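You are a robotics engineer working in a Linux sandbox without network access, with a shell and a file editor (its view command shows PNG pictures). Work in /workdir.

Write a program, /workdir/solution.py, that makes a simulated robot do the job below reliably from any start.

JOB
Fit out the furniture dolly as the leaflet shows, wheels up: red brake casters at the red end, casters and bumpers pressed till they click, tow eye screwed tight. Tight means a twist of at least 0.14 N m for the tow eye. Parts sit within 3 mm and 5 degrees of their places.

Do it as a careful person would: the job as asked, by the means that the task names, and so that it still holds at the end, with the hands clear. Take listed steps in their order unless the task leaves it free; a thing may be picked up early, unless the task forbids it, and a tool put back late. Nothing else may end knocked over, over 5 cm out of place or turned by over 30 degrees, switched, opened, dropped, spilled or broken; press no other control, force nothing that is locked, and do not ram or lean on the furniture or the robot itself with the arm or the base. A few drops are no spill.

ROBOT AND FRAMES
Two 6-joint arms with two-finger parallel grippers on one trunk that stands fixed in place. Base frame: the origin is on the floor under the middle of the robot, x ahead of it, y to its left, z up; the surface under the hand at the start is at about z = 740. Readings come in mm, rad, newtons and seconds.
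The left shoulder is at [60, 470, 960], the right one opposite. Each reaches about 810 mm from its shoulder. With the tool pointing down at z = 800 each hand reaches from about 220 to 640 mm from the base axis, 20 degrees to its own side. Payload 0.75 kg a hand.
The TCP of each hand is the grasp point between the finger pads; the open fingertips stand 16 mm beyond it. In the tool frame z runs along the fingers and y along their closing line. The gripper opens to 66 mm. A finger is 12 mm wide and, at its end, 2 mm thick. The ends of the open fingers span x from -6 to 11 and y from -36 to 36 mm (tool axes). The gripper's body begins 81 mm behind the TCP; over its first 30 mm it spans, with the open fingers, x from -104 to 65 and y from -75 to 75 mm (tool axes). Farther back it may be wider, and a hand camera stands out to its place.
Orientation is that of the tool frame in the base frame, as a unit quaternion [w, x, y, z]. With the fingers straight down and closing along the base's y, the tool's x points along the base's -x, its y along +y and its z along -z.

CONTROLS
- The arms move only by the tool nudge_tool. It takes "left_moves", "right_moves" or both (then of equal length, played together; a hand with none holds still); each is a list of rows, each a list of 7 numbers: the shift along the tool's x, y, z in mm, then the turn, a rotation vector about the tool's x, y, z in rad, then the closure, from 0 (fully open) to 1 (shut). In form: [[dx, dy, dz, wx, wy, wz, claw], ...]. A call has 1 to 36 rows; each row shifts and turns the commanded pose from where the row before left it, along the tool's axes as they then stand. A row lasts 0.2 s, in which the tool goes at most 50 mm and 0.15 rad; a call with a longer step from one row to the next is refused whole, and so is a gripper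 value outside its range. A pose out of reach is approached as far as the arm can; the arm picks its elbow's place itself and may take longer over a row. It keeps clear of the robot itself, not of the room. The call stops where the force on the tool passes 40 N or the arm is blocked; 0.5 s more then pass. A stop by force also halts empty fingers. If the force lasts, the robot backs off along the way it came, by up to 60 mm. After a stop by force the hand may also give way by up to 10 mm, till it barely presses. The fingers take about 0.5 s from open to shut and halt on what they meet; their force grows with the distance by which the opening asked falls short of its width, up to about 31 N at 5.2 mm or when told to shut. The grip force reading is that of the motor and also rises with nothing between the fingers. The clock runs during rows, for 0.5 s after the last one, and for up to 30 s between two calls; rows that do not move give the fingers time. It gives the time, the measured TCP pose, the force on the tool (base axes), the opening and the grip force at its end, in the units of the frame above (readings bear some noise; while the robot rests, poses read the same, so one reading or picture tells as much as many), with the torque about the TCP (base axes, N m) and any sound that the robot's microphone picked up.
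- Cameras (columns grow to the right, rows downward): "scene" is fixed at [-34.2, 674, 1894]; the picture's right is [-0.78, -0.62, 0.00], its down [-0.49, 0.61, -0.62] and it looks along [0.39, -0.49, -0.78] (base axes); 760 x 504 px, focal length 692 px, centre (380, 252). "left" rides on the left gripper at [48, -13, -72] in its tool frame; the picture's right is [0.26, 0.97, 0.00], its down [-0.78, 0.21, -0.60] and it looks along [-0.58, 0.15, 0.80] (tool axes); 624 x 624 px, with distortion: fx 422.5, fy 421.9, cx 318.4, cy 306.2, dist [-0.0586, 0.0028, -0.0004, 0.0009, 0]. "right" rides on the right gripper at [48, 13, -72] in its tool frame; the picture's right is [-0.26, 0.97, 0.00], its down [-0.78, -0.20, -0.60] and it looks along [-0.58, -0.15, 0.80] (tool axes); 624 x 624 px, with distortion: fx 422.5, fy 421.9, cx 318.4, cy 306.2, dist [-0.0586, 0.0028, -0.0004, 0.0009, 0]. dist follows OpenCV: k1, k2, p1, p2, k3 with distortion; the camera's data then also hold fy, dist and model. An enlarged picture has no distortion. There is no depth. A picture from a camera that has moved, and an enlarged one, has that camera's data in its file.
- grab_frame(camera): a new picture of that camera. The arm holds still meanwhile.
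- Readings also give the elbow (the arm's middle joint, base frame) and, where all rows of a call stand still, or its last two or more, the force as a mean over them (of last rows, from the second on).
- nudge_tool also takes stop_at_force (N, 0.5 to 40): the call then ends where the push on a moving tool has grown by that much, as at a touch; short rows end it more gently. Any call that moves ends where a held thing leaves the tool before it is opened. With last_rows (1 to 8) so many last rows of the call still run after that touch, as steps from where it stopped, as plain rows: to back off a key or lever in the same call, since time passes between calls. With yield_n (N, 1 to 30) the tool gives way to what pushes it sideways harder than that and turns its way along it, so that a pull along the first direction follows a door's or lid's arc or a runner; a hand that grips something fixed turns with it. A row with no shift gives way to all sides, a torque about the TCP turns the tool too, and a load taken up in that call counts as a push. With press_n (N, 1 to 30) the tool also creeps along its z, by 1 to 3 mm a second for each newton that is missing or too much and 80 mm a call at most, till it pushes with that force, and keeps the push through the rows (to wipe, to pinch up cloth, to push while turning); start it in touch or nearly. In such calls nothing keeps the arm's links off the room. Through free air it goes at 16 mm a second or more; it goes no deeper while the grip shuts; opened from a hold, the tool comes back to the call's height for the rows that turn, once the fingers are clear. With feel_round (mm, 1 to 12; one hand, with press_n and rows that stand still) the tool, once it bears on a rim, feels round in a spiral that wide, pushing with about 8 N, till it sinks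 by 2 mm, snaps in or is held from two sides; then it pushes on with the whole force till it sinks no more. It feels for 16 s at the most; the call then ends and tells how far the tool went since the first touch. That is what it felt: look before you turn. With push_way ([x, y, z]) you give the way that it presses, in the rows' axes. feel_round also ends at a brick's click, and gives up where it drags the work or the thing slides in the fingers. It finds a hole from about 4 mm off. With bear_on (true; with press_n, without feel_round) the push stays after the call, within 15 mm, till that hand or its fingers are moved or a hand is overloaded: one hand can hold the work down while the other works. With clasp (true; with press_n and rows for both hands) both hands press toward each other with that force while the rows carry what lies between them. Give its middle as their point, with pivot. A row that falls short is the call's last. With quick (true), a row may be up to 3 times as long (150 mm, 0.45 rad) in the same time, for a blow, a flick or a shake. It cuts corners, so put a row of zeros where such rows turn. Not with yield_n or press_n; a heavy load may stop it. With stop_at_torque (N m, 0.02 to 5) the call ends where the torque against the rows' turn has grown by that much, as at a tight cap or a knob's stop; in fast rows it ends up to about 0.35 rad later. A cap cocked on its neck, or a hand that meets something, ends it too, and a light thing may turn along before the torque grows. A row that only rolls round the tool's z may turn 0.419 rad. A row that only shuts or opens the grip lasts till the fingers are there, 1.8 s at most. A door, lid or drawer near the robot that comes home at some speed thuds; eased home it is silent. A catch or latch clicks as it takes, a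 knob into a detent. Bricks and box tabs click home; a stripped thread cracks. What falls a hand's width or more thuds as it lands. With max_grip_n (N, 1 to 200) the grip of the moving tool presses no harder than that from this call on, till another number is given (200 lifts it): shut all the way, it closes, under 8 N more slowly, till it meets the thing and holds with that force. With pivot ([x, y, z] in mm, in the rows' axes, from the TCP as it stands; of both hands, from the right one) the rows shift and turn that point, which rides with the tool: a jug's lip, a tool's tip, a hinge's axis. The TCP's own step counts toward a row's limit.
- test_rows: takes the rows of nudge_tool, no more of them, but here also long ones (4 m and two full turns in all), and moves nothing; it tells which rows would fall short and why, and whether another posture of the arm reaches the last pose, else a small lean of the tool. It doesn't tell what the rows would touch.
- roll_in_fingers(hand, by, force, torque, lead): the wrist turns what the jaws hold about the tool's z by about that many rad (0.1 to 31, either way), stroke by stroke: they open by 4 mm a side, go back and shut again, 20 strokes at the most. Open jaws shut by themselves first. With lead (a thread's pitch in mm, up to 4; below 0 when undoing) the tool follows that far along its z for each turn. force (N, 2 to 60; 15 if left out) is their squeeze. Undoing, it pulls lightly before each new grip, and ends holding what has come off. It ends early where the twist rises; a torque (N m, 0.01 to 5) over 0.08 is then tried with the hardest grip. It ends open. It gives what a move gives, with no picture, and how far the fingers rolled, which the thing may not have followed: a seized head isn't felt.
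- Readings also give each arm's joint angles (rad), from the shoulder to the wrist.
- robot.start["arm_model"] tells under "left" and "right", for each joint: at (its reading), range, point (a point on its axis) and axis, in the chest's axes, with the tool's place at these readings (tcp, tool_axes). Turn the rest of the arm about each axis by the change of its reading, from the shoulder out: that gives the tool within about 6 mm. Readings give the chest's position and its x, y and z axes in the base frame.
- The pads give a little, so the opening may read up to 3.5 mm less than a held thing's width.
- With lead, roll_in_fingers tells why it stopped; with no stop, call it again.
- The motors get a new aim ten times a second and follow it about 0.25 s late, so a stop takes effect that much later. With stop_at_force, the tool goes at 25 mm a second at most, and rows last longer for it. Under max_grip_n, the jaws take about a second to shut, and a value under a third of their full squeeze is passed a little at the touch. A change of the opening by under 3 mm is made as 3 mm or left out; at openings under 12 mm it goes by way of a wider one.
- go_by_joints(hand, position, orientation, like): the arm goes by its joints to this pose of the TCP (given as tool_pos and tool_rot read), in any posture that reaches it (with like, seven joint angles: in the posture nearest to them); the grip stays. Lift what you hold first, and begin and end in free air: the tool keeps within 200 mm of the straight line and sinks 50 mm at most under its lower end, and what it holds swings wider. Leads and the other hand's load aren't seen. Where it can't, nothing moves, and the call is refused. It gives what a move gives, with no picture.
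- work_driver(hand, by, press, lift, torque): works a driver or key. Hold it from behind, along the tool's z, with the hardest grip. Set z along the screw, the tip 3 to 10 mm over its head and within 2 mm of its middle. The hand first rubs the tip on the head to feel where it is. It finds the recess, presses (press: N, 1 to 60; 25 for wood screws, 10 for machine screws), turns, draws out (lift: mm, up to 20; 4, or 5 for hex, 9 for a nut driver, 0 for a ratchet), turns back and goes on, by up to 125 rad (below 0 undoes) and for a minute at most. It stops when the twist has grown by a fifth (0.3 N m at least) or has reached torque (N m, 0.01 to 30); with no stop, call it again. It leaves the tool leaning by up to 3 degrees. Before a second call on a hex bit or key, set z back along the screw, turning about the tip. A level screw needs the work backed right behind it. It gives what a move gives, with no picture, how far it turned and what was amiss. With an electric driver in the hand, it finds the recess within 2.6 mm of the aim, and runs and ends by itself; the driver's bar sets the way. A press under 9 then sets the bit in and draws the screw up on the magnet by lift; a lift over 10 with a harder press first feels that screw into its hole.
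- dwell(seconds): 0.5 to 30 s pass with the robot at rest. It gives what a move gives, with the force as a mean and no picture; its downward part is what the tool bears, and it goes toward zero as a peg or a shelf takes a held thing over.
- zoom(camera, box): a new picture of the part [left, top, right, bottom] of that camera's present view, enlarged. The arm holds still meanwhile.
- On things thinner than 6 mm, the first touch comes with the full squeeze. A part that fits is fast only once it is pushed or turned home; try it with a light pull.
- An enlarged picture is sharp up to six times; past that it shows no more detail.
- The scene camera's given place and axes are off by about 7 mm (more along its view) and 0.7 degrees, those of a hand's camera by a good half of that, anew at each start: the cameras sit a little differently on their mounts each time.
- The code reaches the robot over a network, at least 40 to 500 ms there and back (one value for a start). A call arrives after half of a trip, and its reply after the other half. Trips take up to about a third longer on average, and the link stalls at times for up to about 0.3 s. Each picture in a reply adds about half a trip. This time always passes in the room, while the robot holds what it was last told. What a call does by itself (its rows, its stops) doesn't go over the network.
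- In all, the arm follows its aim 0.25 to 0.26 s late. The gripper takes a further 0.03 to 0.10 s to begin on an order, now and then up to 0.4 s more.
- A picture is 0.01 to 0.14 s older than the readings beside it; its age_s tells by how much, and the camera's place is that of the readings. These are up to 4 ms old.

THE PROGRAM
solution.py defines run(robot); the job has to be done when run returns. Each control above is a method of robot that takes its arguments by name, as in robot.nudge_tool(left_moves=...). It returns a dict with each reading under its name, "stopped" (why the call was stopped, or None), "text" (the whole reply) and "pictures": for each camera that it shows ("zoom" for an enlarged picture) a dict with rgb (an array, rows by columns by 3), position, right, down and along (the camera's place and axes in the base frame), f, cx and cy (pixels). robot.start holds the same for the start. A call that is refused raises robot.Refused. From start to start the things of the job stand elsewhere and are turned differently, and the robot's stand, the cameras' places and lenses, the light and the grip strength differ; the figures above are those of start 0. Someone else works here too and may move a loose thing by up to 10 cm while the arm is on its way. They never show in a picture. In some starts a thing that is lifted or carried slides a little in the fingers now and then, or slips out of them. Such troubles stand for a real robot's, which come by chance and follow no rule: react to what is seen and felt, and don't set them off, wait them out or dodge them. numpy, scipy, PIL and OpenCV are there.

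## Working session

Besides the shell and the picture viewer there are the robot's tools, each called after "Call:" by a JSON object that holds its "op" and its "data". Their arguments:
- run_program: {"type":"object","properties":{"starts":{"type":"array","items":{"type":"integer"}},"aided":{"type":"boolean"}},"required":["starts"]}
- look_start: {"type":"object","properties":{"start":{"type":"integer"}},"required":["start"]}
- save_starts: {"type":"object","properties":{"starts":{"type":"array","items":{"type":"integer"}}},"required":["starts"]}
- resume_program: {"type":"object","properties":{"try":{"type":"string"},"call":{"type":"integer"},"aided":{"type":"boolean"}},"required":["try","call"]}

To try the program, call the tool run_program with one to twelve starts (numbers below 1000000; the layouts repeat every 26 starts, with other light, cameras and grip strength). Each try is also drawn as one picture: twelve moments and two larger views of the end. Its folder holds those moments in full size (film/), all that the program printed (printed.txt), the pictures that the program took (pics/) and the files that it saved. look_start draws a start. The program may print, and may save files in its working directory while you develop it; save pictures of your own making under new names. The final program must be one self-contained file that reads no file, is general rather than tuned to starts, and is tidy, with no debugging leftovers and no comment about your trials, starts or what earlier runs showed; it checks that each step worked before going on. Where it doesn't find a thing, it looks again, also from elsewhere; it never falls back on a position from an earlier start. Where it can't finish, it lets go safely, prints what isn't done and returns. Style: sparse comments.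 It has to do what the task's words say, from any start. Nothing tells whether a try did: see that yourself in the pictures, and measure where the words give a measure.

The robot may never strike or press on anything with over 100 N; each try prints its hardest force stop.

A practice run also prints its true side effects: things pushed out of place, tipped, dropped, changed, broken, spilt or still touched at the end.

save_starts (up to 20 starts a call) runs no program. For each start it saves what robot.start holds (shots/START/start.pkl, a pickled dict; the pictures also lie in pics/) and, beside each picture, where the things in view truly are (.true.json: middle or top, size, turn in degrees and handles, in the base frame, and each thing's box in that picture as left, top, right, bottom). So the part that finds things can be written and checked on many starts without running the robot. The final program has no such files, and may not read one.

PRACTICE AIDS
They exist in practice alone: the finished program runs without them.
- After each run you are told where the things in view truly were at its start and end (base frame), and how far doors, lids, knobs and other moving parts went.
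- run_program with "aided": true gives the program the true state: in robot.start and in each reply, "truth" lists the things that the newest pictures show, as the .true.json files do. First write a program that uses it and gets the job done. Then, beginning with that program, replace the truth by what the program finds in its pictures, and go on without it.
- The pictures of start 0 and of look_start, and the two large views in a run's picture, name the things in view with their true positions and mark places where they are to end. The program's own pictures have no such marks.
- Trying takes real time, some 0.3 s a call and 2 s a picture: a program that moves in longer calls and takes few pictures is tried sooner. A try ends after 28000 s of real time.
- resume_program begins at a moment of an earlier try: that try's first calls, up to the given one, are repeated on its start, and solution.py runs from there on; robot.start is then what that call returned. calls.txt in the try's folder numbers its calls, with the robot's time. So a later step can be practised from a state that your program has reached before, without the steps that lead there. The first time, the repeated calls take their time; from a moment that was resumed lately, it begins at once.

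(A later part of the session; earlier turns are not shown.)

```bash
cd /workdir; cat src/f_search.py src/g_world.py; cat /tmp/t.py
```

```text
# ---------------------------------------------------------------- finding things in a picture

def resting(kind, down):
    """The pose in which a thing rests on a level with this direction of its own pointing down."""
    R = swing(unit(down), -EZ) if unit(down)[2] < 0.999 else turn(EX * math.pi)
    corners = np.concatenate([solid.corners for solid in SHAPES[kind]]) @ R.T
    return Pose(-EZ * corners[:, 2].min(), R)


class Looks:
    """How a kind of thing is sought: the colour and size of its telling patch, and the ways it may rest."""

    def __init__(self, kind, paint, patch, size, period, step, downs):
        self.paint, self.patch, self.size = PAINT_INDEX[paint], vec(*patch), size
        self.stances = [resting(kind, down) for down in downs]
        self.period, self.step = period * DEG, step * DEG
        self.corners = np.concatenate([solid.corners for solid in SHAPES[kind]])

    def yaws(self, stance):
        period = self.period if abs(stance.R[2, 2]) > 0.99 else 2 * math.pi
        return np.arange(0, period - 1e-6, self.step)


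CASTERS = ("brake caster", "plain caster")
CASTER_DOWNS = [-EZ, (0, 1, 0.045), (0, -1, 0.045)]
LOOKS = {"frame": Looks("frame", "wood", (0, 0, RAIL_TOP), 260, 360, 6, [-EZ]),
         "bushing block": Looks("bushing block", "block", (0, 0, BLOCK_TOP), 110, 360, 10, [-EZ]),
         "caster block": Looks("caster block", "block", (0, 0, BLOCK_TOP), 110, 180, 10, [-EZ]),
         "tray": Looks("tray", "tray", (0, 0, 28), 100, 180, 15, [-EZ]),
         "brake caster": Looks("brake caster", "red", AXLE, 36, 360, 20, CASTER_DOWNS),
         "plain caster": Looks("plain caster", "hub", AXLE, 30, 360, 15, CASTER_DOWNS),
         "bumper": Looks("bumper", "black", (0, 0, 13), 40, 180, 15, [-EZ, EZ, EX, EY]),
         "bushing": Looks("bushing", "white", (0, 0, 5), 22, 20, 20, [-EZ, (1, 0, -0.2), EZ]),
         "eye": Looks("eye", "steel", (0, 0, 15), 30, 180, 20, [(0, 1, 0.17)])}
TONE_SPREAD = np.array([{"table": (0.2, 0.03, 0.03), "red": (0.25, 0.17, 0.05), "yellow": (0.15, 0.07, 0.13),
                         "hole": (0.45, 0.1, 0.12), "bore": (0.55, 0.04, 0.04), "void": (0.5, 0.07, 0.05),
                         "steel": (0.6, 0.08, 0.07), "brass": (0.3, 0.1, 0.1), "hub": (0.25, 0.04, 0.035),
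                         "grey": (0.17, 0.022, 0.022), "tray": (0.3, 0.025, 0.025)}.get(name, (0.19, 0.04, 0.04)) for name in PAINT])


def tones(rgb):
    light = rgb.mean(-1, keepdims=True) + 10
    return np.concatenate([np.log(light / 150), -np.diff(rgb, axis=-1) / light], -1)


def pixel_grid(low, high, step):
    return np.stack(np.meshgrid(np.arange(low[0], high[0], step), np.arange(low[1], high[1], step)), -1)


class Evidence:
    """A picture set against the things already known; what they leave unexplained speaks for a new one."""
    STEP = 2

    def __init__(self, picture, known, even=True):
        self.picture, self.known = picture, known
        self.pixels = pixel_grid((0, 0), picture.size, self.STEP)
        rays = unit(picture.rays(self.pixels)) @ picture.pose.R.T
        depth, paint, normal = (a.reshape(rays.shape[:2] + a.shape[1:]) for a in cast(known, picture.pose.p, rays.reshape(-1, 3)))
        self.usable = picture.shows(self.pixels, 1) & (rays[..., 2] < -0.1)
        self.bare = np.isinf(depth) & self.usable
        self.depth = ndimage.maximum_filter(depth, 3)
        rgb, ground = picture.colours(self.pixels), picture.on_level(self.pixels, TABLE)
        plain = self.bare & (np.ptp(rgb, axis=2) < 0.15 * rgb.mean(2)) & (rgb.mean(2) > 70)
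        plain &= (np.abs(ground[..., 0] - 480) < 170) & (np.abs(ground[..., 1]) < 400)
        self.light = np.median(rgb[plain], 0) / 140 if plain.sum() > 500 else np.ones(3)
        self.tones = tones(rgb / self.light)
        if even:
            table = self.bare & (np.abs(self.tones[..., 1:]).max(2) < 0.07) & (np.abs(self.tones[..., 0] + 0.15) < 0.45)
            weight, level = (ndimage.gaussian_filter(a.astype(np.float32), 18) for a in (table, table * self.tones[..., 0]))
            self.tones[..., 0] -= level / (weight + 0.05)
        self.unexplained = np.minimum(self.misfit(paint, normal), 5.5)
        for shift in ((2, 0), (-2, 0), (0, 2), (0, -2)):
            near = self.misfit(np.roll(paint, shift, (0, 1)), np.roll(normal, shift, (0, 1)))
            self.unexplained = np.minimum(self.unexplained, near + 1)

    def misfit(self, paint, normal, at=np.s_[:]):
        """Negative log likelihood of the picture's tones for a paint; shade is likelier than glare."""
        width = TONE_SPREAD[paint]
        miss = (self.tones[at] - tones(np.minimum(shaded(paint, normal), 250 / self.light))) / width
        miss[..., 0] *= np.where((miss[..., 0] > 0) & (paint == PAINT_INDEX["table"]), 1.7, 1)
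        return np.sum(miss * miss, -1) / 2 + np.where(paint == PAINT_INDEX["steel"], 2.0, 0.5 * (paint != PAINT_INDEX["table"]))

    def gain(self, paint, normal, at=np.s_[:]):
        return np.clip((self.unexplained[at] - np.minimum(self.misfit(paint, normal, at), 6.2)) / 3, -1, 1) * self.usable[at]

    def explain(self, kind, pose):
        self.usable &= ~outline_mask(self.picture, [(SHAPES[kind], pose)], 1)[::self.STEP, ::self.STEP]

    def seeds(self, looks, inside, count):
        """Pixels where a patch of the telling colour is, within the area asked for."""
        points = self.picture.on_level(self.pixels, TABLE + 25)
        allowed = inside(points) & self.usable
        if not allowed.any():
            return []
        scale = self.picture.f[0] / np.median(np.linalg.norm(points[allowed] - self.picture.pose.p, axis=1))
        size = max(3, int(looks.size * scale / self.STEP))
        patch = ndimage.gaussian_filter(np.maximum(self.gain(looks.paint, EZ), 0), size / 3.5) * allowed
        peaks = np.flatnonzero((patch == ndimage.maximum_filter(patch, size)) & (patch > 0.12))
        return self.pixels.reshape(-1, 2)[peaks[np.argsort(-patch.flat[peaks])][:count]]

    def match(self, kind, pose, play):
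        """Shift a thing by up to `play` mm to where its colours explain the most; gives the merit and the pose."""
        picture, looks = self.picture, LOOKS[kind]
        outline = picture.project(pose @ looks.corners)
        low, high = outline.min(0), outline.max(0)
        step = max(math.sqrt(np.prod(high - low)) / (36 if kind == "frame" else 20), 1)
        pixels = pixel_grid(low - 2 * step, high + 2.5 * step, step)
        depth, paint, normal = cast([(SHAPES[kind], pose)], picture.pose.p, unit(picture.rays(pixels.reshape(-1, 2))) @ picture.pose.R.T)
        body = np.isfinite(depth).reshape(pixels.shape[:2])
        rim = (ndimage.binary_dilation(body, iterations=2) & ~body).ravel()
        body, pixels = body.ravel(), pixels.reshape(-1, 2)
        anchor = pose @ looks.patch
        scale = picture.f[0] / norm(anchor - picture.pose.p)
        if body.sum() < 20:
            return -1.0, pose

        def cells(chosen, shifts):
            at = np.rint((pixels[chosen] + shifts[:, None]) / self.STEP).astype(int)
            return np.clip(at[..., 1], 0, self.bare.shape[0] - 1), np.clip(at[..., 0], 0, self.bare.shape[1] - 1)

        shift = np.zeros(2)
        for reach in (play * scale, play * scale / 3.5):
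            shifts = shift + pixel_grid((-3, -3), (4, 4), 1).reshape(-1, 2) * reach / 3
            at = cells(body, shifts)
            merit = (self.gain(paint[body], normal[body], at) * (self.depth[at] > depth[body] - 8)).sum(1)
            merit -= np.maximum(self.gain(looks.paint, EZ, cells(rim, shifts)), 0).sum(1)
            shift = shifts[merit.argmax()]
        area = (step / scale) ** 2
        return merit.max() * area, pose.moved(picture.on_level(picture.project(anchor) + shift, anchor[2]) - anchor)

    def trace(self, kind, pose, play):
        """The same by a thing's edges, for those as grey as the table."""
        picture, anchor = self.picture, pose @ LOOKS[kind].patch
        sight = anchor - picture.pose.p
        for score, R in slide(picture, SHAPES[kind], pose, play * picture.f[0] / norm(sight), self.known, points=70):
            return score, pose.moved(picture.on_level(picture.project(picture.pose.p + R @ sight), anchor[2]) - anchor)
        return -1.0, pose

    def best_of(self, kind, guesses, play):
        """The pose among the guesses that both colours and edges bear out best."""
        place = self.trace if kind in ("plain caster", "eye") else self.match
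        ranked = sorted((place(kind, guess, play) for guess in guesses), key=lambda match: -match[0])
        best = Fit(guesses[0])
        best.merit = best.rank = 0.0
        for k, (merit, pose) in enumerate(ranked):
            alike = sum(np.allclose(pose.R[2], other.R[2], atol=0.1) for _, other in ranked[:k])
            if merit <= max(0.75 * ranked[0][0], 0):
                break
            if alike < 2 + (k < 3):
                fit = refine(self.picture, SHAPES[kind], pose, spread((8, 8, 1.5), 1, 10), self.known)
                fit.merit = self.match(kind, fit.pose, 1.5)[0]
                fit.rank = math.sqrt(max(fit.merit, 0)) * fit.score ** 2
                best = fit if fit.rank > best.rank else best
        return best

    def search(self, kind, inside, count, holes=(), level=lambda point: TABLE):
        """Fits of a kind of thing: upright in the given holes, and resting wherever its colour shows."""
        picture, looks = self.picture, LOOKS[kind]
        fits = [self.best_of(kind, [Pose(hole, turn(EZ * yaw)) for yaw in looks.yaws(Pose())], 5)
                for hole in holes if picture.shows(picture.project(hole), 12)]
        for seed in self.seeds(looks, inside, count):
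            for support in {TABLE, float(level(picture.on_level(seed, TABLE + RAIL_TOP + 12)))}:
                guesses = []
                for stance in looks.stances[kind in CASTERS and support > TABLE:]:
                    spot = picture.on_level(seed, support + (stance @ looks.patch)[2])
                    guesses += [Pose(spot, turn(EZ * yaw) @ stance.R) @ Pose(-looks.patch) for yaw in looks.yaws(stance)]
                fit = self.best_of(kind, guesses, 0.25 * looks.size + 15)
                fits += [fit] * bool(abs(level(fit.pose.p) - support) < 20)
        return [fit for fit in fits if fit.rank > 0 and inside(fit.pose.p)]


# ---------------------------------------------------------------- what stands on the table

FIXTURES = ("bushing block", "caster block", "tray")
PARTS = ("brake caster", "plain caster", "bumper", "bushing", "eye")
WANTED = {"bushing block": 1, "caster block": 1, "tray": 1, "brake caster": 2, "plain caster": 2, "bumper": 2, "bushing": 4, "eye": 1}
FULL_MERIT = {"frame": 12000, "bushing block": 5000, "caster block": 2500, "tray": 6000, "brake caster": 700,
              "plain caster": 500, "bumper": 1500, "bushing": 300, "eye": 150}
FULL_SCORE = {"frame": 0.7, "caster block": 0.75, "tray": 0.7, "brake caster": 0.85, "plain caster": 0.85, "eye": 0.7}
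CELL, MAP_LOW, MAP_HIGH = 3.0, vec(90, -720), vec(870, 690)
MAP = np.stack(np.meshgrid(*[np.arange(a, b, CELL) for a, b in zip(MAP_LOW, MAP_HIGH)], indexing="ij"), -1)
MAP_POINTS = np.dstack([MAP, np.full(MAP.shape[:2], TABLE)])


def cells_of(points):
    at = np.clip(np.rint((points[..., :2] - MAP_LOW) / CELL).astype(int), 0, np.subtract(MAP.shape[:2], 1))
    return at[..., 0], at[..., 1]


def heights_of(scene):
    heights = np.full(MAP.shape[:2], TABLE, np.float32)
    tops = [pose @ solid.corners for solids, pose in scene for solid in solids]
    for corners in sorted(tops, key=lambda corners: corners[:, 2].max()):
        outline = cv2.convexHull(np.stack(cells_of(corners)[::-1], 1).astype(np.int32))
        cv2.fillConvexPoly(heights, outline, float(max(corners[:, 2].max(), TABLE)))
    return heights


def widened(heights, radius):
    size = 2 * round(radius / CELL) + 1
    return cv2.dilate(heights, cv2.getStructuringElement(cv2.MORPH_ELLIPSE, (size, size)))


def room_from(blocked):
    return ndimage.distance_transform_edt(~blocked) * CELL


def quality(kind, fit):
    return fit.score / FULL_SCORE.get(kind, 1) * min(fit.merit / FULL_MERIT[kind], 1)


class Thing:
    """A block or a part. One that sits on the frame keeps its pose in the frame's axes."""

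    def __init__(self, kind, pose):
        self.kind, self.fitted = kind, False
        self.place(pose)

    def place(self, pose, body=None):
        self.local, self.body = pose, body

    @property
    def pose(self):
        return self.body.frame @ self.local if self.body else self.local

    @property
    def middle(self):
        corners = LOOKS[self.kind].corners
        return self.pose @ ((corners.min(0) + corners.max(0)) / 2)


class World:
    def __init__(self, body):
        self.body, self.things = body, []
        self.front, self.left = 200.0, 560.0
        self.clear = np.zeros(MAP.shape[:2], bool)
        self.beyond = np.zeros(MAP.shape[:2])

    def of(self, *kinds):
        return [thing for thing in self.things if thing.kind in kinds]

    def loose(self, *kinds):
        return [thing for thing in self.of(*kinds) if not thing.fitted]

    def missing(self, kinds=PARTS):
        return [kind for kind in kinds if len(self.of(kind)) < WANTED[kind]]

    def scene(self, without=None, near=None):
        things = [thing for thing in self.things if thing is not without
                  and (near is None or norm((thing.middle - near)[:2]) < 190)]
        return [(SHAPES["frame"], self.body.frame)] + [(SHAPES[thing.kind], thing.pose) for thing in things]

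    def inside(self, points):
        right = min([thing.pose.p[1] - 230 for thing in self.of("caster block")], default=-560)
        x, y = points[..., 0], points[..., 1]
        return (x > self.front) & (x < 790) & (y > right) & (y < self.left)

    def holes(self, kind, without=None):
        """The free holes in which this kind of part can stand."""
        holes = []
        if kind in CASTERS:
            holes += [block.pose @ hole for block in self.of("caster block") for hole in CASTER_HOLES]
        if kind in ("bushing", "eye"):
            holes += [block.pose @ hole for block in self.of("bushing block") for hole in BUSHING_HOLES]
            holes += [self.body.frame @ socket for socket in SOCKETS]
        if kind == "eye":
            holes += [block.pose @ EYE_HOLE for block in self.of("bushing block")]
        taken = [thing.pose.p for thing in self.things if thing is not without and thing.kind not in FIXTURES]
        return [hole for hole in holes if all(norm(hole - point) > 20 for point in taken)]

    def settle(self, thing, pose):
        """Note where a loose thing is; on the frame it goes along with it."""
        local = self.body.frame.inv() @ pose
        carried = abs(local.p[0]) < 165 and abs(local.p[1]) < 112 and (local @ LOOKS[thing.kind].corners)[:, 2].min() > 6
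        thing.place(*((local, self.body) if carried else (pose,)))

    def level(self):
        """A function for the height of what a part could rest on at a point."""
        heights = heights_of(self.scene()[:1] + [(SHAPES[block.kind], block.pose) for block in self.of(*FIXTURES)])
        return lambda point: heights[cells_of(point)]

    def candidates(self, pictures, kinds):
        """Fits of the missing things of these kinds, each with the evidence that it came from."""
        found, level = [], self.level()
        for picture in pictures if self.missing(kinds) else ():
            evidence = Evidence(picture, self.scene(), even="tray" not in kinds)
            for kind in self.missing(kinds):
                count, holes = WANTED[kind] - len(self.of(kind)) + 3, self.holes(kind)
                fits = evidence.search(kind, self.inside, count, holes, level if kind in PARTS else lambda point: TABLE)
                for fit in fits:
                    upright = tilt_of(fit.pose.R) < 20 * DEG
                    odds = 1.0 if upright != (kind in CASTERS) else 0.6 if kind == "eye" else 0.85
                    odds = 1.15 if upright and any(norm(fit.pose.p - hole) < 7 for hole in holes) else odds
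                    found.append((odds, kind, fit, evidence))
        return found

    def take_in(self, found, bar):
        """Accept candidates, the surest first; what one explains no longer counts for another."""
        while found:
            found.sort(key=lambda find: find[0] * quality(find[1], find[2]))
            odds, kind, fit, evidence = found[-1]
            if odds * quality(kind, fit) < bar:
                break
            found.pop()
            thing, rivals = Thing(kind, fit.pose), self.of(*FIXTURES if kind in FIXTURES else PARTS)
            if self.missing([kind]) and all(norm(thing.middle - other.middle) > (70 if kind in FIXTURES else 20) for other in rivals):
                self.settle(thing, fit.pose)
                self.things.append(thing)
                for seen in {find[3] for find in found}:
                    seen.explain(kind, fit.pose)
                for _, other, rival, seen in found:
                    if norm(rival.pose.p - fit.pose.p) < 150:
                        rival.merit = min(rival.merit, seen.match(other, rival.pose, 1.5)[0])

    def map_table(self, pictures):
        """Find the table's front and left edges, where it is seen to be bare, and where the job's area ends."""
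        taken = heights_of(self.scene()) > TABLE
        xs, ys = MAP[taken].T
        fronts, lefts, unshaded = [], [], room_from(taken) > 20
        for picture in pictures:
            evidence = Evidence(picture, self.scene())
            pixels = picture.project(MAP_POINTS)
            seen = picture.shows(pixels) & ((picture.pose.inv() @ MAP_POINTS)[..., 2] > 50)
            seen &= sample(evidence.bare.astype(np.float32), pixels / evidence.STEP) > 0.99
            self.clear |= seen & (sample(evidence.unexplained.astype(np.float32), pixels / evidence.STEP) < 2.5)
            tone = np.where((seen & unshaded)[..., None], tones(picture.colours(pixels)) * (1, 2.5, 2.5), np.nan)
            rows, columns = MAP[:, 0, 0], MAP[0, :, 1]
            fronts += first_edge(tone[rows < xs.min() + 15][::-1][:, np.abs(columns) < 420], rows[rows < xs.min() + 15][::-1])
            lefts += first_edge(tone[(rows > xs.min()) & (rows < 760)][:, columns > ys.max() - 15].swapaxes(0, 1),
                                columns[columns > ys.max() - 15])
        if DEBUG: print(fronts, lefts)
        self.front = float(np.median(fronts)) if fronts else xs.min() - 10
        self.left = float(np.median(lefts)) if lefts else ys.max() + 10
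        # Behind and to the right of the job's things stand the leaflet and other work.
        outline = np.concatenate([MAP[taken], [(MAP_LOW[0], ys.min() - 100), (xs.max() - 60, ys.min() - 60),
                                               (MAP_LOW[0], MAP_HIGH[1]), (xs.max() - 30, MAP_HIGH[1])]])
        area = np.zeros(MAP.shape[:2], np.uint8)
        cv2.fillConvexPoly(area, cv2.convexHull(np.stack(cells_of(outline)[::-1], 1).astype(np.int32)), 1)
        self.beyond = room_from(area > 0)
        self.clear = (ndimage.binary_closing(self.clear, iterations=2) | ndimage.binary_dilation(taken, iterations=5))
        self.clear &= (MAP[..., 0] > self.front) & (MAP[..., 1] < self.left) & (self.beyond < 10)

    def heights(self, without=None):
        return np.maximum(heights_of(self.scene(without)), TABLE + np.minimum(2.2 * (self.beyond - 18), 190)).astype(np.float32)

    def spots(self, radius, without, near, avoid=None):
        """Bare places on the table with this much room about them, the nearest to a point first."""
        blocked = ~self.clear | (heights_of(self.scene(without)) > TABLE)
        room = room_from(blocked if avoid is None else blocked | avoid)[::8, ::8]
        points = MAP_POINTS[::8, ::8][room > radius]
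        return points[np.argsort(np.linalg.norm((points - near)[:, :2], axis=1) - 0.7 * np.minimum(room[room > radius], radius + 40))]


def first_edge(tone, places):
    """The first place at which the tone changes along the whole of a line, as a list of one or none."""
    change = tone[3:] - tone[:-3]
    strength = [norm(np.median(line[np.isfinite(line[:, 0])], 0)) if np.isfinite(line[:, 0]).sum() > 0.4 * len(line) else -1 for line in change]
    for k in range(2, len(strength) - 1):
        if strength[k] > 0.05 and strength[k] >= strength[k + 1] and 0 <= strength[k - 2] < strength[k]:
            return [(places[k] + places[k + 3]) / 2]
    return []
exec(open('/workdir/tools/survey.py').read())
KIND={'dolly frame':'frame','caster bushing':'bushing','end bumper':'bumper','tow eye':'eye','scrap tray':'tray'}
for s in map(int,sys.argv[1:]):
    b,pics,T=survey(s); t0=time.time(); w=World(b)
    w.take_in(w.candidates(pics[:1],FIXTURES),.7); w.take_in(w.candidates(pics[1:4],FIXTURES),.7); w.map_table(pics[:4]); pool=w.candidates(pics[1:4],('brake caster','bumper','bushing')); w.take_in(pool,.7); pool+=w.candidates(pics[1:4],('plain caster','eye')); w.take_in(pool,.7); m1=w.missing(WANTED); t1=time.time()
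    
    for p in pics[4:]:
        pool+=w.candidates([p],PARTS); w.take_in(pool,.7)
    m1+=['/']+w.missing(); w.take_in(pool,.52); t2=time.time(); 
    bad=[]
    for th in w.things:
        c=th.pose@vec(0,0,{'bumper':13,'bushing':-9,'eye':14.5,'tray':14,'bushing block':17,'caster block':17}.get(th.kind,10))
        if 'caster' in th.kind and 'block' not in th.kind: c=c+th.pose.R[:,0]*(12 if 'brake' in th.kind else 2.5)
        d,t=min([(norm(c-t['centre']),k) for k,t in enumerate(T) if KIND.get(t['name'],t['name'])==th.kind]+[(999,0)]); t=T[t]
        dy=wrap(th.pose.yaw-t['yaw']*DEG)/DEG if th.kind in CASTERS else 0
        if d>4.5 or abs(dy)>8 or abs(tilt_of(th.pose.R)/DEG-(t.get('tilt') or 0))>6: bad.append('%s d%.0f yaw%.0f tilt%.0f/%s'%(th.kind,d,dy,tilt_of(th.pose.R)/DEG,t.get('tilt')))
    print(s,'%.0f %.0f %.0f'%(t1-t0,t2-t1,time.time()-t2),m1,w.missing(),'edge',w.front,w.left,bad)
    pickle.dump(([(t.kind,t.pose.p,t.pose.R) for t in w.things],w.front,w.left,w.clear,w.beyond),open(f'/tmp/world{s}.pkl','wb'))
```

```bash
cd /workdir; cat exp/spy.py; cat tools/dev.py tools/survey.py tools/mk.sh tools/lay.py tools/log.py tools/mont.py
```

```text
import pickle, time as _time
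np.set_printoptions(precision=1, suppress=True, linewidth=220)
class Spy:
    def __init__(s, robot):
        s.robot, s.start, s.Refused, s.n, s.log = robot, robot.start, robot.Refused, 0, []
        s.note('start', {}, robot.start)
    def note(s, name, kw, r):
        d = {k: v for k, v in r.items() if k != 'pictures'}
        d['pics'] = {k: {a: b for a, b in v.items() if a != 'rgb'} for k, v in r.get('pictures', {}).items()}
        with open('log.pkl', 'ab') as f: pickle.dump((name, kw, d), f)
        s.last = r
        if 'truth' in r: s.truth = r['truth']
    def __getattr__(s, name):
        def f(**kw):
            r = getattr(s.robot, name)(**kw); s.n += 1; s.note(name, kw, r)
            return r
        return f
def extra(r):
    return ' | '.join(l for l in r['text'].split('\n') if not l.startswith(('t:', 'left_', 'right_', 'chest', 'left joints', 'right joints')))
def thing(robot, name, near=None):
    T = [t for t in robot.start['truth'] if t['name'] == name]
    return min(T, key=lambda t: norm(np.subtract(t['centre'][:2], near))) if near is not None else T[0]
def see_frame(b, h, radius=60, learn=True, tag=''):
    p = b.photo(h); F = b.frame
    cov = about(spread(10, 4), F.p - p.pose.p)
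    fit = locate(p, SHAPES['frame'], [F.turned(turn(p.pose.R[:, 2] * a * DEG), p.pose.p) for a in ((-3, 0, 3) if radius > 30 else (0,))], cov, radius, tries=3)
    fit = refine(p, SHAPES['frame'], fit.pose, cov, prior=F)
    st, cv, su = b.learn(p, fit, lambda s: flat(*s[36:]), about(spread(0.5, 0.15), F.p - p.tool.p))
    g = gap(F @ fit.pose.inv() @ p.tool, p.tool)
    print(tag, h, 'frame fit %.2f %d surprise %.1f' % (fit.score, fit.count, su), 'tool err', g[:3], np.round(g[3:] / DEG, 2).tolist())
    if learn and fit.score > .4: b.accept(st, cv)
    return p, fit
def setup(robot, hands=HANDS):
    b = Body(robot); t = thing(robot, 'dolly frame')
    b.reset_frame(flat(*t['centre'][:2], t['yaw'] * DEG), 1, .5)
    for h in HANDS:
        f = b.calibrate_mount(b.develop(h, robot.start['pictures'][h])); print(h, 'mount', f.score, f.count, b.arms[h].errors[9:12])
    for h, s in zip(HANDS, (1, -1)): b.follow(b.arms[h], [Pose((330, 400 * s, 980), downward(0))])
    for h, s in zip(HANDS, (1, -1)):
        if h not in hands: continue
        a = b.arms[h]
        for p, yaw, t in [((380, 120, 930), -20, 0), ((500, 130, 900), -130, 0), ((370, 0, 900), 50, 12)]:
            P = Pose(np.multiply(p, (1, s, 1)), downward(yaw * s * DEG, t * DEG))
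            r = b.follow(a, [a.solve(P)]); print('   miss', gap(a.tool, P)[:3], gap(a.tool, P)[3:] / DEG); see_frame(b, h)
        print(h, a.errors[:6] / DEG, a.errors[6:12], a.errors[12:] / DEG)
        b.follow(a, [a.solve(Pose((330, 400 * s, 980), downward(0)))])
    return b
def tp(t):
    """pose of an upright thing from truth"""
    dz = {'caster bushing': 9, 'end bumper': -13, 'tow eye': -14.5, 'plain caster': -10, 'brake caster': -10, 'bushing block': -17, 'caster block': -17, 'dolly frame': -20}[t['name']]
    P = flat(*t['centre'][:2], t['yaw'] * DEG, t['centre'][2] + dz)
    return P @ Pose(({'brake caster': -12, 'plain caster': -2.5}.get(t['name'], 0), 0, 0))
def tell(robot, *names):
    print('   TRUTH', [(t['name'], t['centre'], t.get('yaw'), t.get('tilt')) for t in robot.truth if any(n in t['name'] for n in names)])
def d6(g): return '%s %s' % (g[:3], g[3:] / DEG)
def keep(p, items, name, others=()):
    img = np.clip(p.rgb, 0, 255).astype(np.uint8).copy()
    for solids, pose in items:
        for x, y in np.rint(Edges(p, solids, pose, others, 5.0).pixels).astype(int): img[max(y, 0):y + 2, max(x, 0):x + 2] = (0, 255, 0)
    cv2.imwrite(name + '.jpg', img[..., ::-1])
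def fingers(p): return (finger_shapes(p.opening), p.tool)
def see(b, h, kind, guess, others=(), radius=40):
    p = b.photo(h); f = locate(p, SHAPES[kind], [guess], spread((6, 6, 1.5), .7, 8), radius, others)
    keep(p, [(SHAPES[kind], f.pose)], 'v%03d' % b.robot.n, others)
    print('see', kind, '%.2f %d' % (f.score, f.count), d6(gap(f.pose, guess))); return f.pose
def see_held(b, h, kind, held, frame=False, p=None):
    p = p or b.photo(h); P = p.tool @ held
    cov = about(spread((2, .4, 2), (1, 4, 1.5), axes=p.tool.R), P.p - p.tool @ vec(3, 0, 10))
    f = locate(p, SHAPES[kind], [P], cov, 20, backdrop=None)
    new = p.tool.inv() @ f.pose; items = [(SHAPES[kind], f.pose)]
    print('held', kind, '%.2f %d' % (f.score, f.count), d6(gap(new, held)), 'opening', p.opening)
    if frame:
        F = b.frame; cov = about(spread(4, 1), F.p - p.pose.p)
        fit = locate(p, SHAPES['frame'], [F], cov, 20, items)
        st, cv, su = b.learn(p, fit, lambda s: flat(*s[36:]), about(spread(0.5, 0.15), F.p - p.tool.p))
        g = gap(F @ fit.pose.inv() @ p.tool, p.tool); print('  frame %.2f %d su %.1f' % (fit.score, fit.count, su), 'tool err', d6(g))
        items.append((SHAPES['frame'], fit.pose)); b.seen = F @ fit.pose.inv() @ f.pose
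        if fit.score > .4: b.accept(st, cv)
    keep(p, items, 'v%03d' % b.robot.n)
    return new
def pick(b, h, kind, P, grasp, others=(), wide=0):
    a = b.arms[h]; T = P @ grasp
    b.follow(a, [Pose(a.tool.p * (1, 1, 0) + EZ * max(a.tool.p[2], 900), a.tool.R), a.solve(Pose(T.p * (1, 1, 0) + EZ * 900, T.R)), T.moved(-T.R[:, 2] * 55)], 0)
    P2 = see(b, h, kind, P, others); P = Pose(P2.p, P.R) if kind == 'bushing' else P2; T = P @ grasp
    b.follow(a, [T.moved(-T.R[:, 2] * 20), T], wide); n = b.robot.n; b.trim(a, T, sideways=1.2); print('trim', b.robot.n - n, d6(gap(a.tool, T)))
    held = a.tool.inv() @ P; r = b.grip(a, 1); print('grip', a.opening, r[h + '_grip_force'], extra(r))
    held.p[1] = 0
    b.follow(a, [T.moved(EZ * 45)]); return see_held(b, h, kind, held)
def creep(b, a, held, goal, forces, step=3., floor=-2):
    up = goal.R[:, 2]; k = 0; last = None
    for it in range(40):
        part = a.tool @ held; height = (goal.inv() @ part.p)[2]
        if last is not None and last - height < .6: k += 1
        if k >= len(forces): break
        last = height
        want = goal.moved(up * max(height - (step if k == 0 else 1), floor)) @ held.inv()
        r = b.play(a, a.rows([a.solve(want, a.q, strict=False)], -up * forces[k], part.p) + a.still(3))
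        print('   creep f', forces[k], d6(gap(a.tool @ held, goal)), 'F', a.force, a.opening, extra(r)[:200])
        if r['stopped']: break
def put(b, h, kind, held, goal, tip, forces):
    a = b.arms[h]; T = goal @ held.inv()
    b.follow(a, [Pose(a.tool.p * (1, 1, 0) + EZ * 900, a.tool.R), a.solve(Pose(T.p * (1, 1, 0) + EZ * 900, T.R)), T.moved(EZ * (tip + 12))])
    F0 = b.frame; held = see_held(b, h, kind, held, True); goal = b.frame @ F0.inv() @ goal
    T = (goal @ held.inv()).moved(EZ * (tip + 3)); pt = held @ vec(0, 0, -tip)
    b.follow(a, [T]); n = b.robot.n; b.trim(a, T, pt); print('trim', b.robot.n - n, d6(gap(a.tool @ held, goal)))
    held = see_held(b, h, kind, held, True); print('  seen', d6(gap(b.seen, goal)))
    creep(b, a, held, goal, forces)
    held = see_held(b, h, kind, held, True); print('  seen', d6(gap(b.seen, goal)))
    b.play(a, a.rows([a.q]) + a.still(2)); r = b.grip(a, max(0, 1 - (a.opening + 16) / 66)); print('open', extra(r))
    b.follow(a, [a.tool.moved(-a.tool.R[:, 2] * 45)]); see(b, h, kind, goal, [(SHAPES['frame'], b.frame)], 15)
def grasp(z, yaw=0, tilt=0, x=0, depth=11):
    R = downward(yaw, tilt); return Pose(vec(x, 0, z) - R @ vec(3, 0, depth), R)
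class _P(pickle.Pickler):
    def persistent_id(s, o):
        if isinstance(o, Spy): return 'robot'
        if isinstance(o, type) and globals().get(o.__name__) is o and o.__module__.startswith(('<', '__main__')): return o.__name__
def save_state(o, name='state.pkl'):
    with open(name, 'wb') as f: _P(f).dump(o)
def load_state(name, robot):
    u = type('U', (pickle.Unpickler,), {'persistent_load': lambda s, k: robot if k == 'robot' else globals()[k]})
    return u(open(name, 'rb')).load()
import glob,json,pickle,sys,time,os
from PIL import Image
for _f in sorted(glob.glob('/workdir/src/[a-z]_*.py')): exec(compile(open(_f).read(),_f,'exec'))
np.set_printoptions(precision=2,suppress=True,linewidth=220)
def pdata(path):
    path=path.replace('.png',''); j=json.load(open(path+'.json')); j['rgb']=np.array(Image.open(path+'.png').convert('RGB')); return j
def load(path): return Picture(pdata(path))
def draw(pic,items,scale=1,img=None,others=()):
    img=cv2.resize(np.clip(pic.rgb,0,255).astype(np.uint8),None,fx=scale,fy=scale,interpolation=cv2.INTER_CUBIC) if img is None else img
    for it in items:
        solids,pose=it[:2]; col=it[2] if len(it)>2 else (0,255,0)
        e=Edges(pic,solids,pose,others,3.0)
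        for p,l in zip(e.pixels,e.loose):
            x,y=np.rint((p+.5)*scale-.5).astype(int)
            img[max(y,0):y+2,max(x,0):x+2]=(0,200,255) if l else col
    return img
def sheet(ims,cols,scale=1,path='/tmp/a.png'):
    ims=[cv2.resize(i,None,fx=scale,fy=scale,interpolation=cv2.INTER_AREA) for i in ims]
    h=max(i.shape[0] for i in ims);w=max(i.shape[1] for i in ims)
    W=np.zeros((h*(-(-len(ims)//cols)),w*cols,3),np.uint8)
    for k,i in enumerate(ims): W[k//cols*h:k//cols*h+i.shape[0],k%cols*w:k%cols*w+i.shape[1]]=i
    Image.fromarray(W).save(path)
def qR(q): return Rotation.from_quat([q[1],q[2],q[3],q[0]]).as_matrix()
def truth(s):
    T={}
    for c in('scene','left','right'):
        for t in json.load(open(f'/workdir/shots/{s}/pics/000_{c}.true.json'))['things']: T[(t['name'],tuple(t['centre']))]=t
    return list(T.values())
def darkmask(p,k=21):
    p.hidden=cv2.dilate(cv2.morphologyEx(((p.rgb.max(2)<62)&(np.ptp(p.rgb,axis=2)<14)).astype(np.uint8),cv2.MORPH_OPEN,np.ones((k,k),np.uint8)),np.ones((9,9),np.uint8))>0
def merit(pic,solids,pose,others=(),backdrop='table'):
    e=Edges(pic,solids,pose,others,1.5,backdrop)
    if not len(e.points): return 0,0
    v=np.clip(e.response(pic,e.pixels[:,None],1.0)[:,0],0,2)
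    return float(v@e.weight),float(e.weight@pic.shows(e.pixels))
def tune(shape,g,views,steps,rounds=2,cov=None):
    # views: list of [pic,pose,others]
    for r in range(rounds):
        for k,st in steps.items():
            vals=g[k]+st*np.arange(-4,5); sc=[]
            for v in vals:
                S=shape({**g,k:v}); m=np.array([merit(p,S,P,o) for p,P,o in views]).sum(0); sc.append(m[0]-0.5*m[1])
            sc=ndimage.gaussian_filter1d(np.array(sc),0.8,mode='nearest'); i=sc.argmax(); d=0
            if 0<i<8: d=.5*(sc[i+1]-sc[i-1])/(2*sc[i]-sc[i-1]-sc[i+1])
            g[k]=round(float(vals[i]+d*st),2)
        S=shape(g)
        for v in views: v[1]=refine(v[0],S,v[1],spread(10,4) if cov is None else cov,v[2],reaches=(4,3,2.5)).pose
        print(g,flush=True)
    return g
exec(open('/workdir/tools/log.py').read())
def survey(s):
    """calibrated body, pictures and truth of run 012"""
    run=f'012_start{s}'; L=readlog(run); b=body_of(run,L); T=L[0][2]['truth']
    allT={}
    for _,_,d in L:
        for t in d.get('truth',[]): allT[(t['name'],tuple(np.round(np.array(t['centre'])/10)))]=t
    T=[t for t in allT.values() if 'wheel' not in t['name']]
    cache=f'/tmp/survey{s}.pkl'
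    pics=[]
    for f,c,last,d in pictures_of(run,L):
        for a in b.arms.values(): a.read(last)
        pics.append(b.develop(c,pdata(f)))
    if os.path.exists(cache): b.state[:],b.cov=pickle.load(open(cache,'rb'))
    else:
        b2=body_of(run,L); t=[t for t in T if t['name']=='dolly frame'][0]; b.reset_frame(flat(*t['centre'][:2],t['yaw']*DEG),.5,.2)
        for h in HANDS: b.arms[h].read(L[0][2]); b.calibrate_mount(b.develop(h,b.robot.start['pictures'][h]))
        for p in [pics[i] for i in (2,5,6,7,10,11,12)]:
            b.aim(p); F=b.frame; cov=about(spread(10,4),F.p-p.pose.p)
            fit=locate(p,SHAPES['frame'],[F.turned(turn(p.pose.R[:,2]*a*DEG),p.pose.p) for a in(-3,0,3)],cov,60,tries=3)
            fit=refine(p,SHAPES['frame'],fit.pose,cov,prior=F)
            st,cv,su=b.learn(p,fit,lambda s:flat(*s[36:]),spread(.5,.15))
            if fit.score>.4: b.accept(st,cv)
        pickle.dump((b.state.copy(),b.cov),open(cache,'wb'))
    for p in pics: b.aim(p)
    return b,pics,T
#!/bin/bash
cd /workdir; cat src/[a-x]_*.py exp/spy.py "$@" > solution.py; python3 -m py_compile solution.py
import json,sys,glob
for s in sys.argv[1:]:
    T={}
    for c in('scene','left','right'):
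        for t in json.load(open(f'shots/{s}/pics/000_{c}.true.json'))['things']:
            T[(t['name'],tuple(t.get('centre',t.get('top',[]))))]=t
    print('== start',s)
    print('; '.join(f"{t['name']} {[int(x) for x in t['centre']]} y{t.get('yaw',0):.0f}"+(f" TILT{t['tilt']}" if t.get('tilt') else '') for t in T.values() if 'wheel' not in t['name']))
exec(open('/workdir/tools/dev.py').read())
def readlog(run):
    L=[];f=open(f'/workdir/runs/{run}/log.pkl','rb')
    while True:
        try: L.append(pickle.load(f))
        except EOFError: return L
def start_of(run,L):
    s=dict(L[0][2]); s['pictures']={c:pdata(f'/workdir/runs/{run}/pics/000_{c}') for c in ('scene','left','right')}; return s
def pictures_of(run,L):
    """[(file, camera, last readings, reply)] of all pictures taken by grab_frame/zoom"""
    files=sorted(f for f in glob.glob(f'/workdir/runs/{run}/pics/*.png') if not os.path.basename(f).startswith('000')); out=[]; last=L[0][2]; k=0
    for name,kw,d in L[1:]:
        if 'left_tool_pos' in d: last=d
        if name in('grab_frame','zoom'): out.append((files[k],kw['camera'],last,d)); k+=1
    return out
def body_of(run,L):
    class R: start=start_of(run,L)
    return Body(R)
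import sys
from PIL import Image, ImageDraw
# mont.py cols scale files...
cols=int(sys.argv[1]); sc=float(sys.argv[2]); ims=[Image.open(f).convert('RGB') for f in sys.argv[3:]]
ims=[i.resize((int(i.width*sc),int(i.height*sc)),Image.LANCZOS) for i in ims]
w=max(i.width for i in ims);h=max(i.height for i in ims)
W=Image.new('RGB',(w*cols,h*((len(ims)+cols-1)//cols)))
for k,i in enumerate(ims):
    ImageDraw.Draw(i).text((3,3),sys.argv[3+k].split('/')[-1],fill=(0,255,255)); W.paste(i,(k%cols*w,k//cols*h))
W.save('/tmp/a.png')
```

```bash
cd /workdir; python3 tools/lay.py 0 1 2 3 4 5 6 7 8 9 10 11 12 | sed 's/caster bushing/B/g; s/end bumper/U/g; s/plain caster/PC/g; s/brake caster/BC/g; s/dolly frame/F/g; s/tow eye/E/g; s/bushing block/BB/g; s/caster block/CB/g; s/scrap tray/TR/g'; python3 tools/mont.py 3 0.66 shots/{0,2,5,6,8,11}/pics/000_scene.png
```

```text
== start 0
F [535, 15, 760] y-1; B [692, 365, 759] y-130; B [398, 342, 759] y-112; B [391, 172, 759] y13; B [540, 183, 759] y-171; PC [455, -199, 784] y19; PC [512, -322, 756] y61 TILT93; BC [540, -170, 784] y19; BC [562, -236, 784] y19; U [359, 268, 753] y-73; U [348, -181, 753] y22; E [579, 283, 789] y-88; BB [524, 282, 757] y-88; CB [502, -220, 757] y-71
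== start 1
F [481, 1, 760] y10; B [616, 180, 759] y-80; B [701, 321, 759] y19; B [358, 324, 759] y-5; B [366, 223, 759] y41; PC [487, -229, 784] y-17; PC [466, -296, 784] y-17; BC [572, -256, 784] y-17; BC [551, -323, 784] y-17; U [304, 235, 753] y-4; U [385, -223, 753] y170; E [541, 286, 789] y-90; BB [486, 287, 757] y-90
== start 2
F [422, 86, 760] y-177; B [437, 366, 759] y-158; B [648, 304, 759] y-112; B [649, 238, 759] y66; B [384, -74, 759] y34; PC [414, -226, 784] y6; PC [421, -296, 784] y6; BC [525, -120, 754] y28 TILT91; BC [546, -297, 755] y109 TILT91; U [351, 333, 753] y40; U [353, -138, 753] y-93; E [545, 284, 789] y-90; CB [455, -257, 757] y-84
== start 3
F [550, 127, 760] y-83; B [330, 296, 759] y49; B [333, 104, 759] y-39; B [627, 439, 764] y91 TILT5; B [410, 350, 759] y-2; PC [504, -146, 784] y-3; PC [500, -216, 784] y-3; BC [593, -151, 784] y-3; BC [590, -221, 784] y-3; U [377, 440, 753] y-83; U [367, -113, 753] y-95; E [599, 375, 789] y-95; BB [545, 380, 757] y-95
== start 4
F [555, 27, 760] y86; B [360, 291, 759] y-104; B [367, 212, 759] y-158; B [308, 231, 759] y60; B [548, 368, 751] y0 TILT79; PC [536, -241, 784] y27; PC [568, -303, 784] y27; BC [616, -200, 784] y27; BC [648, -263, 784] y27; U [377, 111, 753] y25; U [361, -153, 753] y-92; E [550, 279, 789] y-95; top hub [330, -710, 756] y90; BB [496, 284, 757] y-95; tension knob [330, -620, 752] y90; new brake [440, -710, 756] y90
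== start 5
F [510, -75, 760] y-90; B [619, 266, 759] y-1; B [669, -92, 759] y-169; B [423, 204, 759] y22; B [408, 145, 759] y-1; PC [572, -292, 784] y-13; PC [507, -371, 756] y-12 TILT93; BC [660, -312, 784] y-13; BC [618, -404, 779] y88 TILT3; U [348, -11, 753] y-2; U [418, -335, 753] y-165; E [636, 162, 789] y-97; BB [581, 169, 757] y-97
== start 6
F [505, 60, 760] y-1; B [365, 240, 759] y111; B [574, 256, 759] y93; B [391, 391, 759] y154; B [483, 319, 764] y83 TILT6; PC [462, -142, 784] y23; PC [489, -207, 784] y23; BC [545, -108, 784] y23; BC [572, -172, 784] y23; U [449, 235, 753] y10; U [374, -162, 753] y-26; E [595, 384, 789] y-90; BB [540, 385, 757] y-90
== start 7
F [530, 39, 760] y179; B [293, 388, 759] y-110; B [431, 225, 759] y-10; B [537, 228, 759] y63; B [296, 177, 759] y-143; PC [451, -139, 784] y4; PC [466, -240, 784] y41 TILT4; BC [644, -162, 754] y-41 TILT91; BC [544, -254, 755] y71 TILT92; U [338, 267, 753] y-27; U [367, -255, 753] y174; E [558, 317, 789] y-92; BB [503, 319, 757] y-92; CB [491, -171, 757] y-86
== start 8
F [456, 91, 760] y-91; B [679, 243, 759] y44; B [637, 173, 759] y-37; B [424, 422, 759] y133; PC [575, -135, 784] y-19; PC [552, -201, 784] y-19; BC [659, -164, 784] y-19; BC [636, -230, 784] y-19; U [338, 318, 753] y60; E [554, 329, 789] y-92; top hub [330, -660, 756] y90; new brake [440, -660, 756] y90; tension knob [330, -570, 752] y90; narrow film roll [540, -660, 790] y90; BB [499, 331, 757] y-92; film dispenser stand [455, -525, 817] y-90
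== start 9
F [542, 29, 760] y-11; B [681, 403, 759] y39; B [500, 246, 759] y62; B [679, 236, 759] y-13; B [366, 380, 759] y-26; PC [441, -190, 784] y4; PC [446, -260, 784] y4; BC [531, -184, 784] y4; BC [535, -254, 784] y4; U [353, 296, 753] y124; U [356, -174, 753] y1; E [602, 331, 789] y-88; CB [481, -223, 757] y-86
== start 10
F [534, -16, 760] y96; B [387, 260, 759] y99; B [330, 246, 759] y154; B [368, 67, 759] y-98; B [278, 231, 759] y0; PC [487, -244, 784] y5; PC [488, -378, 756] y-107 TILT93; BC [576, -236, 784] y5; BC [582, -306, 784] y5; U [331, 159, 753] y180; U [329, -251, 753] y-21; E [586, 239, 789] y-99; CB [527, -276, 757] y-85; BB [532, 249, 757] y-99
== start 11
F [440, 101, 760] y-89; B [587, 273, 759] y166; B [360, 329, 759] y-71; B [448, 302, 759] y104; B [528, 304, 759] y-39; PC [443, -105, 784] y0; PC [348, -207, 756] y92 TILT93; BC [532, -105, 784] y0; BC [623, -245, 754] y-41 TILT91; U [351, 419, 753] y17; U [312, -144, 753] y-98; E [541, 408, 789] y-89; CB [480, -140, 757] y-90
== start 12
F [458, 9, 760] y-89; B [617, 281, 759] y86; B [304, 23, 759] y29; B [621, 172, 759] y42; B [331, 312, 759] y151; PC [456, -202, 784] y4; PC [371, -307, 756] y25 TILT93; BC [546, -196, 784] y4; BC [531, -322, 754] y82 TILT91; U [309, 214, 753] y-92; U [301, -229, 753] y-11; E [526, 272, 789] y-80; BB [472, 263, 757] y-80
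```

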